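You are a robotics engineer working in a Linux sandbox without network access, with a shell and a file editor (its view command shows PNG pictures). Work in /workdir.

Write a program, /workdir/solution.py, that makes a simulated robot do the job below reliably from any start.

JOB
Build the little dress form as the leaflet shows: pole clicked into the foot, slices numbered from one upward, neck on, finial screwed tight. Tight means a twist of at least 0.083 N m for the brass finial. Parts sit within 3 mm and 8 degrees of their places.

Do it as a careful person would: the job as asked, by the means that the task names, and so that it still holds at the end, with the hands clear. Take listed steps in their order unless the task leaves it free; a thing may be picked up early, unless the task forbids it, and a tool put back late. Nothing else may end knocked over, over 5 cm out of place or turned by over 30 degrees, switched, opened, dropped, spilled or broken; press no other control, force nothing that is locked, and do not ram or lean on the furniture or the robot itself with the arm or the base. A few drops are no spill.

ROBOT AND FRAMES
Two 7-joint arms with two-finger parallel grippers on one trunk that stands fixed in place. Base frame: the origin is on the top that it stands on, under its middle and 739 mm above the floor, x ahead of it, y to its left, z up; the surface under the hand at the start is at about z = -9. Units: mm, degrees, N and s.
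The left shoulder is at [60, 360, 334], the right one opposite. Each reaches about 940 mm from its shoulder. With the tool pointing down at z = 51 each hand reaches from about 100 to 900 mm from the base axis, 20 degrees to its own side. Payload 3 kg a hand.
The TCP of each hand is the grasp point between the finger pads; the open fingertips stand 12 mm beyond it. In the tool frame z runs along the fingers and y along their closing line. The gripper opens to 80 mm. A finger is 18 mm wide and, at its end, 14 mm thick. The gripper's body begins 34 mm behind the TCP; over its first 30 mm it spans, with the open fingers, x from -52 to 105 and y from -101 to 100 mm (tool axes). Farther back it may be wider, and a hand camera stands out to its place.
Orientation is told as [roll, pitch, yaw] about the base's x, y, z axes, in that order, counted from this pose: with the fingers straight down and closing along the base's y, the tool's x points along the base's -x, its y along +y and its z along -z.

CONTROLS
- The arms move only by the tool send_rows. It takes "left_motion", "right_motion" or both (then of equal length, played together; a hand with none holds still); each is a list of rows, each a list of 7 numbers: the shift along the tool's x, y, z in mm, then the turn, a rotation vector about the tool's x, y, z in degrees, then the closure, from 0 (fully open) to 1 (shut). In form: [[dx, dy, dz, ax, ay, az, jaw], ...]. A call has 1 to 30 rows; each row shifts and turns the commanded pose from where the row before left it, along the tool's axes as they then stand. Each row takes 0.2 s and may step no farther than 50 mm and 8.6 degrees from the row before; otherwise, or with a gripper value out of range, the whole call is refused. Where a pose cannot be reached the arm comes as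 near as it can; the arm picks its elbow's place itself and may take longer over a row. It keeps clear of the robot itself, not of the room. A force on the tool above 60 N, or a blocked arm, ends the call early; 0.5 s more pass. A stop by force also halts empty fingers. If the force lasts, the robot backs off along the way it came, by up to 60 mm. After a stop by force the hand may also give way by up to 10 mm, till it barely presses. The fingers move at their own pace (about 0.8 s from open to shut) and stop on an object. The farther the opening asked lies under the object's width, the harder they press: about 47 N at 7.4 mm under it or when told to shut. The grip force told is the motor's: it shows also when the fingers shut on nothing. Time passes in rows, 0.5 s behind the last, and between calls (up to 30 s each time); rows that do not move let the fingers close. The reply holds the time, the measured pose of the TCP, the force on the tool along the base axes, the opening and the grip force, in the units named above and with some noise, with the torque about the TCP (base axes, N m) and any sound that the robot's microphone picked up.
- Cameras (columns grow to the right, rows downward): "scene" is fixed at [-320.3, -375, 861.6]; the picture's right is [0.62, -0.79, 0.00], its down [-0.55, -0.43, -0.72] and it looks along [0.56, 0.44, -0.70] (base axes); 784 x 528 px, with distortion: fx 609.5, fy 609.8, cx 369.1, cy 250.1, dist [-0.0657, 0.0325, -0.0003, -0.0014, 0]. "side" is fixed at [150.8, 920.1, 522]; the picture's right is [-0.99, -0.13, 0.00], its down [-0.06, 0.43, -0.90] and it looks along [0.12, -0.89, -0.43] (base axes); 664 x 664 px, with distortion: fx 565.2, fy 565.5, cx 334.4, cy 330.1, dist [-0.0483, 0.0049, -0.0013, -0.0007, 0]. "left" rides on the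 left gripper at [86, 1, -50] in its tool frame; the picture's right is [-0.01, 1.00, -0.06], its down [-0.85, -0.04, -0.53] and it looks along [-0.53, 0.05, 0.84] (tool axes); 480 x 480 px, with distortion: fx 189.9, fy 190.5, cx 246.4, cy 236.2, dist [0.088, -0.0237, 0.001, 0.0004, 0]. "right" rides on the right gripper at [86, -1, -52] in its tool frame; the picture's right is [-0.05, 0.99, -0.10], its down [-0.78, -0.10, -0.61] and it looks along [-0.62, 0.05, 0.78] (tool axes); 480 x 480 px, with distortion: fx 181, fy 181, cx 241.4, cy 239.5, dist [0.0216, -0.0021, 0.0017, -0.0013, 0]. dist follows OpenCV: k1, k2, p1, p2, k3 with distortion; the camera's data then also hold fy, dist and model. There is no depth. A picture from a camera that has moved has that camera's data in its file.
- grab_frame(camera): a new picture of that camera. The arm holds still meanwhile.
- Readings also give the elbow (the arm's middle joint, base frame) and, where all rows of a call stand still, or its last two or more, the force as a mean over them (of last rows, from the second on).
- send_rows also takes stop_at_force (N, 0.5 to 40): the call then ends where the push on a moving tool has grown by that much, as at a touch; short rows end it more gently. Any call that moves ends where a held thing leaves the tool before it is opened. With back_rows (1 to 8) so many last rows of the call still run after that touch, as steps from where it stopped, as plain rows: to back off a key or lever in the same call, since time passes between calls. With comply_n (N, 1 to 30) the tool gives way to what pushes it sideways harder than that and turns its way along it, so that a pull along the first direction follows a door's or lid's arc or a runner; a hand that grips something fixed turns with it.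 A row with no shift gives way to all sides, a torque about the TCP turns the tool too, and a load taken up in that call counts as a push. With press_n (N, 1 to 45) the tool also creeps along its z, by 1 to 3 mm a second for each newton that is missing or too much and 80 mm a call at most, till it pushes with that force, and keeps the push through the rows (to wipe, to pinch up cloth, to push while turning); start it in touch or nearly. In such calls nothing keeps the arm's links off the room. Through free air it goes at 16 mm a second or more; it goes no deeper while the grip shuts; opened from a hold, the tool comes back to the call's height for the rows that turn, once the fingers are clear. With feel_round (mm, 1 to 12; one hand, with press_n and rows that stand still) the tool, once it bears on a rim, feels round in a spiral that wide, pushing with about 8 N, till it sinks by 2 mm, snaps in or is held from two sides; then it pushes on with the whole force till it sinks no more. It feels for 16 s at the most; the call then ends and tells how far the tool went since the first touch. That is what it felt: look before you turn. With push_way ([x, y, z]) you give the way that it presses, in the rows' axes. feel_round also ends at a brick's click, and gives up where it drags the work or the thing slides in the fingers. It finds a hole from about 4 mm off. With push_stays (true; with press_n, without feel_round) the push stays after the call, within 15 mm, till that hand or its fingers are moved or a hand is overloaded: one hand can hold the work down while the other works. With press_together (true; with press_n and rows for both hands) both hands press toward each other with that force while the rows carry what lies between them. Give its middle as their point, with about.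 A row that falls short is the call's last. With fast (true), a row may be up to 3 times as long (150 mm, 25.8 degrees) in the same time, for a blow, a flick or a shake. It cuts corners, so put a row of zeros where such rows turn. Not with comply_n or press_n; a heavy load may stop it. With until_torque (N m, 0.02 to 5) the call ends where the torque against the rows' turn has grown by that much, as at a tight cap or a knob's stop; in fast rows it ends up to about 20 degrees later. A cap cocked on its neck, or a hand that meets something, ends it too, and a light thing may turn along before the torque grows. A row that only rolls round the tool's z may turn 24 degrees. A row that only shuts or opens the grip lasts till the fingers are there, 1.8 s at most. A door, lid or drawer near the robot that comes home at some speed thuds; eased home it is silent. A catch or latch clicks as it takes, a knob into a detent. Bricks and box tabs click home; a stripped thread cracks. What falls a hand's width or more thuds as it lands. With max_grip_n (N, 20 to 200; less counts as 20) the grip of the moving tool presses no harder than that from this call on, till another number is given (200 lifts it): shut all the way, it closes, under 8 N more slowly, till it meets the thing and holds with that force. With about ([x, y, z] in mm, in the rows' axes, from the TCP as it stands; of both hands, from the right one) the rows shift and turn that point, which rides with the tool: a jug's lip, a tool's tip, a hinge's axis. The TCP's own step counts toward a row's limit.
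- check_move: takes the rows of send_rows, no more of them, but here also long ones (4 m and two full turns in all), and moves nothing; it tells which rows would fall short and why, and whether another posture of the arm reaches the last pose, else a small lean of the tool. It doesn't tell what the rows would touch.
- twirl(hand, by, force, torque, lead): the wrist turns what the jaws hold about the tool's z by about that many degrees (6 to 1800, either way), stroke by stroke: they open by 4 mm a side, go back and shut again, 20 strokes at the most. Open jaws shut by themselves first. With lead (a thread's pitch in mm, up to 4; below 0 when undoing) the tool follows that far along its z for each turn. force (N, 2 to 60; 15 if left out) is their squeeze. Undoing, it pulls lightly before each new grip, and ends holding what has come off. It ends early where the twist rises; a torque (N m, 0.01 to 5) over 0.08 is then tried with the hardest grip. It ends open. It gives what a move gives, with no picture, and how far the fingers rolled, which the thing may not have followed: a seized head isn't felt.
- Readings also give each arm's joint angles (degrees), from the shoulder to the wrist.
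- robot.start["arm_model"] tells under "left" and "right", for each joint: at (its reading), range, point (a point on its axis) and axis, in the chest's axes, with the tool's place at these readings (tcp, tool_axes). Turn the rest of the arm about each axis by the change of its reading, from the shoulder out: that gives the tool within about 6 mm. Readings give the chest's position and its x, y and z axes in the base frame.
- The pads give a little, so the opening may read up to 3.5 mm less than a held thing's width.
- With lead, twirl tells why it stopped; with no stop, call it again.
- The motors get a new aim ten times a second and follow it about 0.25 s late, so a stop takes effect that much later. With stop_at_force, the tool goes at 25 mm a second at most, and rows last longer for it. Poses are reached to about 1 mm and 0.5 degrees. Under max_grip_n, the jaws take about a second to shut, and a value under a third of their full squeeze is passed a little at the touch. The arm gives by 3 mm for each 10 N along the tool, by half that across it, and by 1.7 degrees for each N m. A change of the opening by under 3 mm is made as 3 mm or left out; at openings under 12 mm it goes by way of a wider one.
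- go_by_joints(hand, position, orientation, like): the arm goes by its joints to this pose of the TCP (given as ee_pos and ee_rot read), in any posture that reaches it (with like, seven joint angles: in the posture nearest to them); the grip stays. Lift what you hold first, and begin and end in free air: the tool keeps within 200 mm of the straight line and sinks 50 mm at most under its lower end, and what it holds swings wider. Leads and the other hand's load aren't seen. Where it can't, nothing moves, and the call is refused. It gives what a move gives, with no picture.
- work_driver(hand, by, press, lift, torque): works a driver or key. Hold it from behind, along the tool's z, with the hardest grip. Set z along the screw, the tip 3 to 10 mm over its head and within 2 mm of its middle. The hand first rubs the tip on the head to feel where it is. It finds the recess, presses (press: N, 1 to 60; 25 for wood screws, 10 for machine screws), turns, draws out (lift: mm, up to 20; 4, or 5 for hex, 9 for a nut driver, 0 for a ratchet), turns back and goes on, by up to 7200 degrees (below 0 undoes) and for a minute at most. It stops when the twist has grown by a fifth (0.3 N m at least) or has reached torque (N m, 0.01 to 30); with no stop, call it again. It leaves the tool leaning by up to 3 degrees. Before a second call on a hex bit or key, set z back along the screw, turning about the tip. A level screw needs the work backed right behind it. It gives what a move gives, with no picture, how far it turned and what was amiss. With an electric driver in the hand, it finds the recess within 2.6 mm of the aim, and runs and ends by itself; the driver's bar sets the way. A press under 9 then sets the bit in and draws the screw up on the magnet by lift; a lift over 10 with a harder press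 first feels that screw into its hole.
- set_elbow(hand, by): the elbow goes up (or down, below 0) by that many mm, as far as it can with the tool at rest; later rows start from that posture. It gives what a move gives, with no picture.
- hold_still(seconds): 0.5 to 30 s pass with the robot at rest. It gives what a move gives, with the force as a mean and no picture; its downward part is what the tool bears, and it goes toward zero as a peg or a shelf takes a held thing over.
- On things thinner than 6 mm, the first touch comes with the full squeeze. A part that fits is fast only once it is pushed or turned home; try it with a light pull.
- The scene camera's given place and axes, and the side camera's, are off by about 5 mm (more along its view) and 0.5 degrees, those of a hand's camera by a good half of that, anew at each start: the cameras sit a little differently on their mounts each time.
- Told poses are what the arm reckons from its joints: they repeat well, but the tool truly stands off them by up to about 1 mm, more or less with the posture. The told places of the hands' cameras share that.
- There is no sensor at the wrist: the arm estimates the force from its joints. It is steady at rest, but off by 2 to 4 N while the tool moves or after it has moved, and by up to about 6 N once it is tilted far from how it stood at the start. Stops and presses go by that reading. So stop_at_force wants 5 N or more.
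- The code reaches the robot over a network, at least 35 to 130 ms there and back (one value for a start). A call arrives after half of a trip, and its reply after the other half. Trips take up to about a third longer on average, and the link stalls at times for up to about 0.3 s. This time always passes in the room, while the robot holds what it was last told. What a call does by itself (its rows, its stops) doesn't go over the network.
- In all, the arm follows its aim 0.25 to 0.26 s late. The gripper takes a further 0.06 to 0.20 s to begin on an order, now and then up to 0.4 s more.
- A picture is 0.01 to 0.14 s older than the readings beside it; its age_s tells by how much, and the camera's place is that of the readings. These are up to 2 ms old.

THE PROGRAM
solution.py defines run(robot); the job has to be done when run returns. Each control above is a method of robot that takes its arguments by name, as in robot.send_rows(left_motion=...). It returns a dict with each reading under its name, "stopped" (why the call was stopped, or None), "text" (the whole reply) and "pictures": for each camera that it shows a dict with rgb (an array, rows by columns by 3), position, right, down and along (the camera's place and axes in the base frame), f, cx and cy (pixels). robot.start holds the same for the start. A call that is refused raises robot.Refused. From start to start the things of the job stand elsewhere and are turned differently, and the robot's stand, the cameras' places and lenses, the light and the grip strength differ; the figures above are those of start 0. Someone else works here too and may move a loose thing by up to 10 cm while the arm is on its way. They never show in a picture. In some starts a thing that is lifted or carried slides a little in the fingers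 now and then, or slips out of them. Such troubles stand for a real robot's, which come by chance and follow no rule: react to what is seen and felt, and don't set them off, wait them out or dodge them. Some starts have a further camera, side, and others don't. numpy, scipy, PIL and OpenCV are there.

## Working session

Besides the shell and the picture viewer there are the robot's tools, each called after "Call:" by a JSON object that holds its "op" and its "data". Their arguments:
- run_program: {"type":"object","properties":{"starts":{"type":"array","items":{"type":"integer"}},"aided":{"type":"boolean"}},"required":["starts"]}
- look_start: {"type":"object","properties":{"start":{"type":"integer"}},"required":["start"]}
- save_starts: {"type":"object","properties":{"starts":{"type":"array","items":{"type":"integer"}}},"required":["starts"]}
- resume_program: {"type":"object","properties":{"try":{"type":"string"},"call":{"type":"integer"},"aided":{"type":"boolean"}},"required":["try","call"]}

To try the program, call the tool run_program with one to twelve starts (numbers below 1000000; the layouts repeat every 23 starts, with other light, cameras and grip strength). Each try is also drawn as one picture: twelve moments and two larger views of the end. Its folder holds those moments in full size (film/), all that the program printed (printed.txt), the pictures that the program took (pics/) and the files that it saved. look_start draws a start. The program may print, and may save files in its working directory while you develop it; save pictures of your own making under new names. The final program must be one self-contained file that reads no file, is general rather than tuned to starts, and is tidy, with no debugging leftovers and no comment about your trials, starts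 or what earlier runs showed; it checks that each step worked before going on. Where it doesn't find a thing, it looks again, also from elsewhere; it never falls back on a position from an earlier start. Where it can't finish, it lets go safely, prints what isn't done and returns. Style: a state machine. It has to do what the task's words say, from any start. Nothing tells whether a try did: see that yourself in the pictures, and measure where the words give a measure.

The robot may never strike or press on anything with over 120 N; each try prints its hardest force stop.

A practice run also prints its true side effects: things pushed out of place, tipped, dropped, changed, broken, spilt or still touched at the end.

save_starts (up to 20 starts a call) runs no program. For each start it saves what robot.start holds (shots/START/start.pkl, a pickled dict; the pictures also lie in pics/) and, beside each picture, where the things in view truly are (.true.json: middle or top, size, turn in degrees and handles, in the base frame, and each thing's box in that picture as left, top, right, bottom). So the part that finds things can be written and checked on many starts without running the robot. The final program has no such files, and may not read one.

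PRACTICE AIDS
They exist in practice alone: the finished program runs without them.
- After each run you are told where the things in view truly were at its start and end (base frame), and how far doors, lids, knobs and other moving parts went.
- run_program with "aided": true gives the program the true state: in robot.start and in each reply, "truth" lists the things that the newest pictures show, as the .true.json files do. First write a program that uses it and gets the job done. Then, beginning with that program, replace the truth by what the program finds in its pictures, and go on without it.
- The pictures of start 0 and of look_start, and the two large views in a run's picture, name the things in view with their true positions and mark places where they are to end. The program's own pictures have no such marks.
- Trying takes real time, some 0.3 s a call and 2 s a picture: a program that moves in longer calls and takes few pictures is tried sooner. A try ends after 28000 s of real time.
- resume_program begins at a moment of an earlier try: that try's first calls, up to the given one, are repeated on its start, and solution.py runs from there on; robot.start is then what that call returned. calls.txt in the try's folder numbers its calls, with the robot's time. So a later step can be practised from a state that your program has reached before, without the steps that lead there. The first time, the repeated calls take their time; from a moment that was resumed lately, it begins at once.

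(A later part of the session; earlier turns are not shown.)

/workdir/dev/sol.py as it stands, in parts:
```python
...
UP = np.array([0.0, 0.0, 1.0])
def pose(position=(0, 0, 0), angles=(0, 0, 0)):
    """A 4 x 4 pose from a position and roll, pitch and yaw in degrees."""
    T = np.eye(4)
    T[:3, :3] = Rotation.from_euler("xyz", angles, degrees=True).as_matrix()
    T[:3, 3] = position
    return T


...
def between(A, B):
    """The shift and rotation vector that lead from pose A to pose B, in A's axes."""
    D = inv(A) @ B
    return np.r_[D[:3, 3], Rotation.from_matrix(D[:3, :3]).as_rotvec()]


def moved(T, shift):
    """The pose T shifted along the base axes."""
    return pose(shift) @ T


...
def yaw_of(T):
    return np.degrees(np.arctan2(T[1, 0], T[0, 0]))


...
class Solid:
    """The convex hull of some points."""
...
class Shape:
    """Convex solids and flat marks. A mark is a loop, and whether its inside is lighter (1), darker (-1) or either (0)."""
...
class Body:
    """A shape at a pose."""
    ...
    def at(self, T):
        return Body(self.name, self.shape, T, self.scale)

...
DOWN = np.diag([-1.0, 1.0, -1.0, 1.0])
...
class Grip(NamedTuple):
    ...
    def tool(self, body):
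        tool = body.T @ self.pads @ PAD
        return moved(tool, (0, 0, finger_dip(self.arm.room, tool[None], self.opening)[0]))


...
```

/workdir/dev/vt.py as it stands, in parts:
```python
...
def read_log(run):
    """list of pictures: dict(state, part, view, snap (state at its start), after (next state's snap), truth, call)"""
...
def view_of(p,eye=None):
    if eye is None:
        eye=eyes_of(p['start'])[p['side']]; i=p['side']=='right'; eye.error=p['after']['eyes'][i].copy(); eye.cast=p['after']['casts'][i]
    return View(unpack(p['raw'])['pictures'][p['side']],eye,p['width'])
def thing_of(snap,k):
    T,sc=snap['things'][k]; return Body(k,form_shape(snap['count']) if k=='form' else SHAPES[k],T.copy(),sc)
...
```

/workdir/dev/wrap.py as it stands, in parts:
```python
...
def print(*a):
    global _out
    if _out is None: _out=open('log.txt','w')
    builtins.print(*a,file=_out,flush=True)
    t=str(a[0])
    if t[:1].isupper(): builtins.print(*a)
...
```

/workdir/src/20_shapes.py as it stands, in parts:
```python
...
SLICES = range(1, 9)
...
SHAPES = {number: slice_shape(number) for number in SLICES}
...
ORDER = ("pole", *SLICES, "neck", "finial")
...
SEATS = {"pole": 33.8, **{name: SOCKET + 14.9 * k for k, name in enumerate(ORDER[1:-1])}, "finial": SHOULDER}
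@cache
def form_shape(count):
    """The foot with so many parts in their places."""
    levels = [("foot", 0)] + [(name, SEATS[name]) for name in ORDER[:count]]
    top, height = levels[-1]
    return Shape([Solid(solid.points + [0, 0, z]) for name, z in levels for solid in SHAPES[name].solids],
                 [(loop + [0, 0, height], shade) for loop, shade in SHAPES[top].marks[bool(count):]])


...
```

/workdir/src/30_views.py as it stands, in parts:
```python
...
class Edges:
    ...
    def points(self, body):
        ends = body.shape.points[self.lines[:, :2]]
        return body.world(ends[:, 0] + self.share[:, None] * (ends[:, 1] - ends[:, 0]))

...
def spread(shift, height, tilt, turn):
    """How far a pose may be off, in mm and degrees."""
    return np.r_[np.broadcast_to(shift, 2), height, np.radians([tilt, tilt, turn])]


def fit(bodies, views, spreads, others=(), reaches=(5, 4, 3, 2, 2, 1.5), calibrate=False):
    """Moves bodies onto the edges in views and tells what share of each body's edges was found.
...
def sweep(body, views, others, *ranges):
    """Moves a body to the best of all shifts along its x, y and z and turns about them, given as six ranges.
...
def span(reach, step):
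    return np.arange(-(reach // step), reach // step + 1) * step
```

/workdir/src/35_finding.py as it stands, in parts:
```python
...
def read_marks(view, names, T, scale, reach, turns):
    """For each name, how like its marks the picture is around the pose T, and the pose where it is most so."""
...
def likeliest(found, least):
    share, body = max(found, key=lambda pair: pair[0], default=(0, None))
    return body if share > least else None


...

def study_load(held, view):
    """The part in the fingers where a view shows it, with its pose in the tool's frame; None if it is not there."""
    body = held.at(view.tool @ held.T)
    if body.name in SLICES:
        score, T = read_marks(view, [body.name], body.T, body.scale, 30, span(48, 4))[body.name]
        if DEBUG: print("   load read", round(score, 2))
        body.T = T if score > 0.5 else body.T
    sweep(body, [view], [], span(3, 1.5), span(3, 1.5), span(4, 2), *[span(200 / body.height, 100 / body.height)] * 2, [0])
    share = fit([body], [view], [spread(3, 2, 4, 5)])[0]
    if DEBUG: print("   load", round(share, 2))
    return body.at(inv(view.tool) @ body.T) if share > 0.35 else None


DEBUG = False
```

View /workdir/pics/a.png

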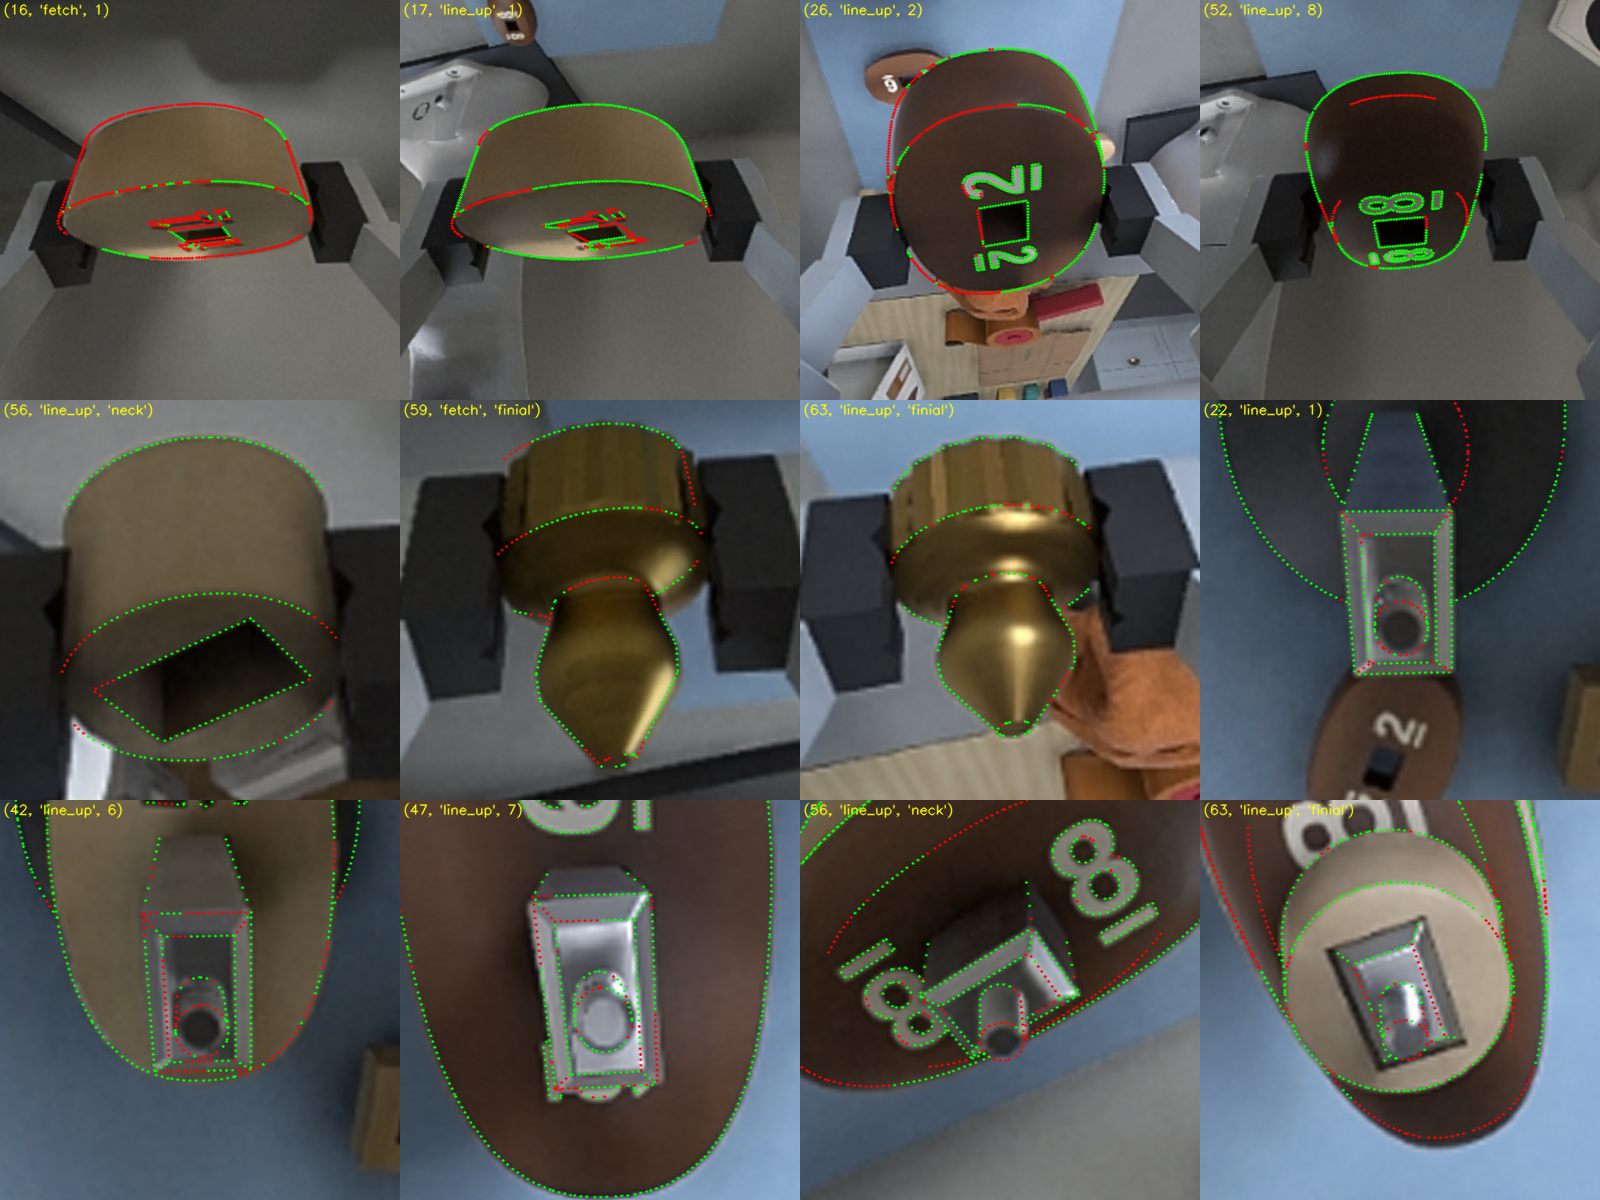

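```bash
cd /workdir && python3 - <<'E'
p='src/30_views.py'; s=open(p).read()
s=s.replace("np.radians([tilt, tilt, turn])]","np.radians([*np.broadcast_to(tilt, 2), turn])]")
open(p,'w').write(s)
p='src/35_finding.py'; s=open(p).read()
a=s.index('def study_load'); b=s.index('DEBUG = False')
s=s[:a]+'''def load_guesses(body, view):
    """Where a part in the fingers may be: as it was, or slid and swung by a little or by more."""
    yield body.at(body.T)
    swing = min(4, 100 / body.height)
    for far in (1, 3):
        guess = body.at(body.T)
        sweep(guess, [view], [], span(4 * far, far), span(2, 1), span(4 * far, far), span(swing, swing),
              span(2 * swing * far, swing * far), span(3 * far, 3 * far))
        yield guess
    for drop, pitch in product((0, -5), (0, 15, -15, 35, -35)) if body.name in SLICES else ():
        T = body.T @ pose(drop * UP, (0, pitch, 0))
        yield body.at(read_marks(view, [body.name], T, body.scale, 30, span(48, 4))[body.name][1])


def study_load(held, view):
    """The part in the fingers where a view shows it, with its pose in the tool's frame; None if it is not there."""
    found = []
    for body in load_guesses(held.at(view.tool @ held.T), view):
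        fit([body], [view], [spread(2, 2, 3, 3)], reaches=(3.4,) * 4 if len(found) < 3 else (8, 6, 5, 3.4, 3.4))
        found.append((fit([body], [view], [spread(1, 1, 1, 2)], reaches=(3, 2, 2, 1.5, 1.5))[0], body))
        if DEBUG: print("   load", len(found), round(found[-1][0], 2), between(DOWN, inv(view.tool) @ body.T)[:3])
        if max(share for share, _ in found) > 0.8 - 0.04 * min(len(found), 3):
            break
    body = likeliest(found, 0.4)
    return body and body.at(inv(view.tool) @ body.T)


'''+s[b:]
open(p,'w').write(s)
p='src/20_shapes.py'; s=open(p).read()
s=s.replace('''

@cache
def form_shape''','''SHAPES["tip"] = Shape([Solid(solid.points.clip(min=[-9, -9, 115]) + SEATS["pole"] * UP) for solid in SHAPES["pole"].solids])


@cache
def form_shape''')
open(p,'w').write(s)
E
cat > dev/t_load.py <<'E'
for run in sys.argv[1:]:
  P=read_log(run)
  for i,p in enumerate(P):
    if p['state']=='fetch' and p['k']==1:
        v=view_of(p); b=thing_of(p['snap'],p['part']); h=b.at(inv(moved(v.tool@pose((0,0,30)),-32*UP))@b.T); last=study_load(h,v); extra=''
    elif p['state']=='line_up':
        v=view_of(p); h=last; last=study_load(h,v)
        f=thing_of(p['after'],'form'); tip=Body('tip',SHAPES['tip'],f.T.copy(),f.scale)
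        stack=[Body(n,SHAPES[n],f.T@pose((SEATS[n]*f.scale-1)*UP),f.scale) for n in ORDER[1:p['snap']['count']][-1:]]
        q=fit([tip],[v],[spread(1.5,.3,.02,3)],stack+[last.at(v.tool@last.T)],(4,3,2,2,1.5))[0]; d=between(f.T,tip.T); extra=f'tip {q:.2f} {tip.T[:3,3]} {yaw_of(tip.T):.1f}'
    else: continue
    b=last.at(v.tool@last.T); q=fit([b],[v],[spread(.01,.01,.01,.01)],reaches=(1.5,))[0]
    print(i,p['side'][0],p['part'],hs(last),'%.2f'%q,extra)
E
./py 019_start0 < dev/t_load.py
```

```text
11 r pole [   1.3    0.4 -141.2    0.    -0.5    1. ] 0.82 
12 r pole [   0.3    0.2 -140.9    0.    -0.4    0.2] 0.88 tip 0.11 [291.5  -13.43  -2.83] 87.0
13 r pole [  -0.4    0.  -141.1   -0.1   -0.    -0.1] 0.85 tip 0.12 [291.41 -13.76  -2.83] 84.2
16 l 1 [  -2.3    0.2  -12.7   -3.4  -17.7 -168.9] 0.76 
17 l 1 [  -2.4    0.3  -12.6   -3.4  -17.7 -169. ] 0.76 tip 0.71 [291.89 -12.41  -2.48] 84.3
18 l 1 [  -2.5    0.3  -12.5   -3.6  -17.8 -169.2] 0.83 tip 0.65 [291.71 -12.41  -2.48] 85.0
21 l 1 [   0.1    0.2  -12.7   -0.5   -0.3 -179.6] 0.79 
22 l 1 [   0.2    0.2  -12.7   -0.3   -0.5 -179.7] 0.80 tip 0.79 [291.71 -12.58  -2.49] 84.3
25 r 2 [ -0.6   0.1 -12.2   0.1   0.3   0.2] 0.77 
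26 r 2 [ -0.5   0.1 -16.4  -0.1   0.6  -0.2] 0.84 tip 0.81 [291.36 -12.37  -2.53] 84.5
29 l 3 [   0.     0.1  -17.5   -0.3   -0.1 -160.3] 0.93 
30 l 3 [   0.2    0.1  -18.2   -0.1   -0.1 -162.9] 0.87 tip 0.72 [291.87 -12.45  -2.47] 84.7
33 l 4 [ -0.8   0.1 -13.2   0.   -8.8 179.8] 0.81 
34 l 4 [ -1.2  -0.1 -13.1   0.5  -8.6 179.8] 0.77 tip 0.64 [291.84 -12.23  -2.47] 85.1
37 l 5 [ -0.1   0.1 -12.7   0.1  -0.4 179.7] 0.89 
38 l 5 [  0.1   0.1 -12.8   0.1  -0.3 179.7] 0.88 tip 0.71 [291.25 -12.1   -2.39] 85.8
41 l 6 [  -0.2    0.2  -12.2   -0.3   -0.3 -180. ] 0.85 
42 l 6 [ -0.2   0.1 -12.2  -0.   -0.1 179.9] 0.85 tip 0.73 [291.9  -11.95  -2.49] 85.3
43 l 6 [ -0.2   0.1 -12.2  -0.   -0.2 180. ] 0.84 tip 0.74 [291.53 -11.92  -2.47] 85.0
46 r 7 [  -0.7    0.1  -11.9    0.1   -0.4 -179.9] 0.80 
47 r 7 [  -0.6    0.3  -11.9   -0.6   -0.4 -179.7] 0.76 tip 0.83 [291.64 -11.87  -2.26] 84.3
48 r 7 [  -0.6    0.3  -11.9   -0.6   -0.4 -179.7] 0.80 tip 0.76 [291.45 -11.96  -2.27] 85.0
51 l 8 [  -1.     0.2  -12.7   -0.3   -9.2 -179.5] 0.79 
52 l 8 [  -1.     0.1  -12.7   -0.1   -9.2 -179.6] 0.84 tip 0.74 [292.01 -12.08  -2.13] 85.3
55 l neck [ -1.8   0.  -15.2   0.4   0.3 120.8] 0.89 
56 l neck [ -1.3  -0.  -15.5  -0.3   1.  120. ] 0.83 tip 0.70 [292.3  -12.32  -2.32] 84.4
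59 l finial [   0.4    0.1  -12.3    0.1    1.4 -164.5] 0.77 
62 r finial [ -1.7   0.2 -11.3   0.6  -0.2 -45.6] 0.80 
63 r finial [ -1.4   0.2 -11.5   0.4  -0.1 -45.5] 0.80 tip 0.77 [291.21 -12.12  -2.11] 85.1
```

```bash
cd /workdir && wc -l src/*.py dev/*.py && cat src/60_job.py
```

```text
    16 src/00_head.py
   177 src/10_geometry.py
    84 src/20_shapes.py
   226 src/30_views.py
   303 src/35_finding.py
   115 src/40_kinematics.py
   271 src/50_room.py
   190 src/55_grips.py
   289 src/60_job.py
    24 dev/aid.py
    45 dev/base.py
    40 dev/closeups.py
    18 dev/data.py
    27 dev/exp_self.py
    14 dev/feas.py
    28 dev/lay.py
    33 dev/learn.py
    22 dev/ov.py
    22 dev/sheet.py
  1671 dev/sol.py
    23 dev/survey_collect.py
     6 dev/sv.py
    13 dev/t_load.py
    25 dev/v0.py
   115 dev/vt.py
    14 dev/w.py
    68 dev/wrap.py
  3879 total
# ---------------------------------------------------------------- the job

class State(Enum):
    SURVEY = auto()    # look the bench over and find everything on it
    FETCH = auto()     # take up the next part
    DRAG = auto()      # draw it out of a corner where no grip has room
    SET_DOWN = auto()  # lay it on a free spot, so that it can be taken better
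    LINE_UP = auto()   # bring it over the form
    PLUG = auto()      # click the pole into the foot
    THREAD = auto()    # slip a slice or the neck over the pole
    SCREW = auto()     # run the finial down its thread
    TIGHTEN = auto()   # twist it tight
    INSPECT = auto()   # see that the part sits in its place
    RECOVER = auto()   # get the hand free after a step went wrong
    LEAVE = auto()     # let go and take the hands away
    DONE = auto()


# Where the left hand looks from, as position and roll, pitch and yaw; the right hand mirrors it.
OUTLOOKS = np.array([(400, 300, 250, 0, 0, 60), (340, 60, 240, 0, 20, 0), (380, 300, 240, 0, -20, -90),
                     (380, 40, 230, 0, 35, -90), (340, 140, 250, 0, 15, -180)], float)


class Builder:
    """The state machine. Each state's method does its step, checks it, and names the next state."""

    PATIENCE = 8  # setbacks with one part

    def __init__(self, robot):
        self.link = Link(robot)
        self.arms = [Arm(side, self.link) for side in ("left", "right")]
        self.room = Room([arm.chain.shoulder for arm in self.arms])
        for arm, other in zip(self.arms, self.arms[::-1]):
            arm.room, arm.other = self.room, other
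        self.count = self.setbacks = self.surveys = 0
        self.tried = []  # the grips used on the present part
        self.way = None  # the tool's poses from over the form down onto it

    @property
    def part(self):
        return ORDER[self.count]

    @property
    def form(self):
        return self.room.things["form"]

    def run(self):
        state = State.SURVEY
        while state is not State.DONE:
            try:
                if self.setbacks > self.PATIENCE and state is not State.RECOVER:
                    state = State.LEAVE
                state = getattr(self, state.name.lower())()
            except (Trouble, self.link.robot.Refused) as trouble:
                print(f"{state.name}: {trouble}")
                self.setbacks += 1
                state = {State.LEAVE: State.DONE, State.RECOVER: State.LEAVE}.get(state, State.RECOVER)
        left = ORDER[self.count:]
        print("Not done: " + ", ".join(map(title, left)) if left else "The dress form is built.")

    def tour(self):
        """Pictures of the bench from both hands, from somewhat other places each time."""
        chance, views = np.random.default_rng(self.surveys), []
        for arm in self.arms:
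            arm.other.stow()
            arm.set_jaws(80)
            for outlook in OUTLOOKS + bool(self.surveys) * chance.uniform(-1, 1, OUTLOOKS.shape) * [50, 50, 10, 0, 5, 20]:
                outlook = outlook * [1, arm.outward, 1, 1, 1, arm.outward]
                T = tool_pose(outlook[:3] + 30 * UP * bool(self.count), outlook[3:])
                q, gaps, _ = arm.postures([[T]])
                if gaps[0] > 10:
                    arm.travel(T, q[0, 0])
                    views.append(arm.look())
            self.arm = arm
        self.surveys += 1
        return views

    def survey(self):
        if not self.surveys:
            for arm in self.arms:
                arm.rise(max(0, 380 - arm.aim[2, 3]))
        unseen = take_stock(self.tour(), self.room, self.count)
        unseen = [name for name in unseen if name not in ORDER[self.count + 1:]]
        if unseen:
            raise Trouble(f"{title(unseen[0])} is not in sight")
        return State.FETCH

    def fetch(self):
        body = self.room.things.get(self.part)
        if body is None:
            return State.SURVEY
        grip = choose_grip(self.arms, self.room, body, self.tried)
        if grip is None:
            return State.DRAG
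        self.arm = arm = grip.arm
        arm.other.stow()
        arm.set_jaws(grip.opening)
        arm.travel(way_out(grip.tool(body))[-1], grip.q)
        if not recognise(body, arm.look(), self.room.others(body.name), spread(2, 0.3, 0.5, 3)):
            raise Trouble(f"{title(body.name)} is not where it was")
        self.tried.append(grip)
        down, lifted, free = way_out(grip.tool(body))
        arm.slide(lifted)
        if arm.slide(down, 5, stop_at_force=7):
            if arm.T[2, 3] > down[2, 3] + 4:
                raise Trouble(f"the fingers met something on the way to {title(body.name)}")
            arm.rise(1.5)
        arm.set_jaws(0)
        if arm.width < 6:
            raise Trouble(f"the fingers missed {title(body.name)}")
        arm.held = self.room.things.pop(body.name).at(inv(arm.T) @ body.T)
        if arm.slide(lifted, 10) or arm.slide(free):
            raise Trouble(f"{title(body.name)} did not come up")
        self.check_load()
        return State.LINE_UP

    def check_load(self):
        """Sees how the part lies in the fingers, and gives the view."""
        view = self.arm.look()
        held = study_load(self.arm.held, view) if self.arm.width > 6 else None
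        if held is None:
            raise Trouble(f"{title(self.part)} is not in the fingers as it should be")
        self.arm.held = held
        return view

    def check_form(self, view):
        """Sees where the form stands, and gives it with the top of the pole, if that is in, found most exactly."""
        form = self.form
        load = [self.arm.held.at(view.tool @ self.arm.held.T)] if self.arm.held else []
        others = load + self.room.others("form")
        share = fit([form], [view], [spread(2, 0.1, 0.05, 3)], others)[0]
        if DEBUG: print("   form", round(share, 2))
        if share < 0.35:
            raise Trouble("the form is not where it was")
        return form

    def line_up(self):
        arm = self.arm
        ways = mount_ways(arm, self.form, arm.held)
        q, gaps, costs = arm.postures(ways, opening=min(80, arm.width + 14))
        costs = strain(gaps, costs) + np.abs(q[:, 0] - arm.q).max(1) / 100
        if np.isinf(costs.min()) or not can_mount(arm.held):
            return State.SET_DOWN
        k = costs.argmin()
        arm.travel(ways[k][0], q[k, 0])
        form = self.check_form(self.check_load())
        self.way = mount_ways(arm, form, arm.held)[k]
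        arm.slide(moved(self.way[1], 12 * UP))
        arm.slide_exactly(moved(self.way[1], 4 * UP))
        return {"pole": State.PLUG, "finial": State.SCREW}.get(self.part, State.THREAD)

    def lower(self, beyond):
        """Lowers the part onto the form until it meets something, and tells how far past the entry it got."""
        self.arm.slide(moved(self.way[2], -beyond * UP), 3, stop_at_force=7)
        return self.way[1][2, 3] - self.arm.T[2, 3]

    def let_go(self):
        """Opens the fingers, and draws back to where the form can be seen."""
        arm = self.arm
        arm.set_jaws(arm.width + 14)
        arm.held = None
        arm.slide(moved(self.way[1], (40 if self.part in ("pole", "finial") else 20) * UP))

    def plug(self):
        arm = self.arm
        self.link.sounds = ""
        if self.lower(3) < 14:
            raise Trouble("the pole did not enter the foot")
        rest = arm.aim
        while "snap" not in self.link.sounds and arm.aim[2, 3] > rest[2, 3] - 35:
            missing = 54 - arm.reading("wrist_force")[2]
            if missing < 3 or arm.rise(-min(6, missing / 4), 2):
                break
        pushed = arm.reading("wrist_force")[2]
        arm.slide(moved(rest, (arm.T[2, 3] - rest[2, 3]) * UP), 5)
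        if "snap" not in self.link.sounds and pushed < 48:
            raise Trouble("the pole did not click")
        self.let_go()
        return State.INSPECT

    def thread(self):
        if self.lower(0) < 20:
            raise Trouble(f"{title(self.part)} did not go over the pole")
        self.let_go()
        return State.INSPECT

    def screw(self):
        arm = self.arm
        if arm.held and self.lower(3) < 1:
            raise Trouble("the finial did not go onto its stud")
        arm.held = None
        for _ in range(4):
            if self.link.call("twirl", hand=arm.side, by=900, lead=1.0)["stopped"]:
                break
        arm.aim, arm.opening = arm.T, arm.width
        return State.TIGHTEN

    def tighten(self):
        arm = self.arm
        roll = np.array([0, 0, 0, 0, 0, 1.0])
        arm.rows([-8 * roll] * 3 + [roll] * 5)
        idle = arm.reading("wrist_torque")[2]
        arm.set_jaws(0)
        arm.rows([roll] * 5)
        twist = arm.reading("wrist_torque")[2] - idle
        if DEBUG: print("   twist", idle, twist)
        if twist < 0.16:
            arm.set_jaws(arm.width + 14)
            self.setbacks += 1
            return State.SCREW if self.setbacks <= self.PATIENCE else State.LEAVE
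        self.let_go()
        return State.INSPECT

    def inspect(self):
        view = self.arm.look()
        form = self.form
        seat = form.T @ pose(SEATS[self.part] * form.scale * UP)
        body = Body(self.part, SHAPES[self.part], seat, form.scale)
        there = recognise(body, view, [form], spread(0.6, 4, 1, 3))
        if DEBUG: print("   seat", between(seat, body.T).round(2))
        if not there or abs(body.T[2, 3] - seat[2, 3]) > 3:
            raise Trouble(f"{title(self.part)} is not in its place")
        self.count, self.setbacks, self.tried = self.count + 1, 0, []
        form.shape = form_shape(self.count)
        return State.FETCH if self.count < len(ORDER) else State.LEAVE

    def drag(self):
        body = self.room.things[self.part]
        self.arm, (over, top, end, free), q = choose_drag(self.arms, self.room, body)
        arm = self.arm
        arm.other.stow()
        arm.set_jaws(60)
        arm.travel(over, q)
        if not recognise(body, arm.look(), self.room.others(body.name), spread(2, 0.3, 0.5, 3)):
            raise Trouble(f"{title(body.name)} is not where it was")
        arm.set_jaws(0)
        arm.slide(moved(top, -5 * UP), 4, stop_at_force=6)
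        arm.rise(-2.5)
        arm.slide(moved(arm.aim, (end - top)[:3, 3]), 5, stop_at_force=18)
        if DEBUG: print("   dragged", arm.reading("wrist_force"), (arm.T - end)[:3, 3], (end - top)[:3, 3])
        arm.rise(40)
        self.setbacks += 1
        return self.refind(body.at(moved(body.T, (arm.T - top)[:3, 3] * [1, 1, 0])))

    def set_down(self):
        arm = self.arm
        tool, q = choose_rest(arm, self.room)
        down, lifted, free = way_out(tool)
        arm.travel(free, q)
        arm.slide(lifted, 5, stop_at_force=7) or arm.slide(down, 5, stop_at_force=7)
        body = arm.held.at(down @ arm.held.T)
        arm.set_jaws(arm.width + 14)
        arm.held = None
        arm.slide(moved(lifted, max(0, arm.T[2, 3] - down[2, 3]) * UP))
        arm.slide(free)
        self.setbacks += 1
        return self.refind(body.at(pose([*body.T[:2, 3], self.room.board[2, 3]], (0, 0, yaw_of(body.T)))))

    def refind(self, body):
        """Looks whether a part lies about where the hand left it."""
        view = self.arm.look()
        if body.name in SLICES:
            body.T = read_marks(view, [body.name], body.T, body.scale, 30, span(60, 5))[body.name][1]
        if not recognise(body, view, self.room.others(body.name), spread(3, 0.3, 0.5, 5)):
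            return State.SURVEY
        self.room.things[body.name] = body
        return State.FETCH

    def recover(self):
        arm = self.arm
        if arm.held and arm.width > 6:
            arm.rise(30)
            return State.LINE_UP if self.setbacks % 3 else State.SET_DOWN
        arm.held = None
        arm.set_jaws(max(arm.opening, arm.width + 14))
        arm.rise(40)
        return State.SURVEY

    def leave(self):
        if self.arm.held and self.arm.width > 6:
            self.set_down()
        for arm in (self.arm, self.arm.other):
            arm.stow()
        return State.DONE


def run(robot):
    Builder(robot).run()
```

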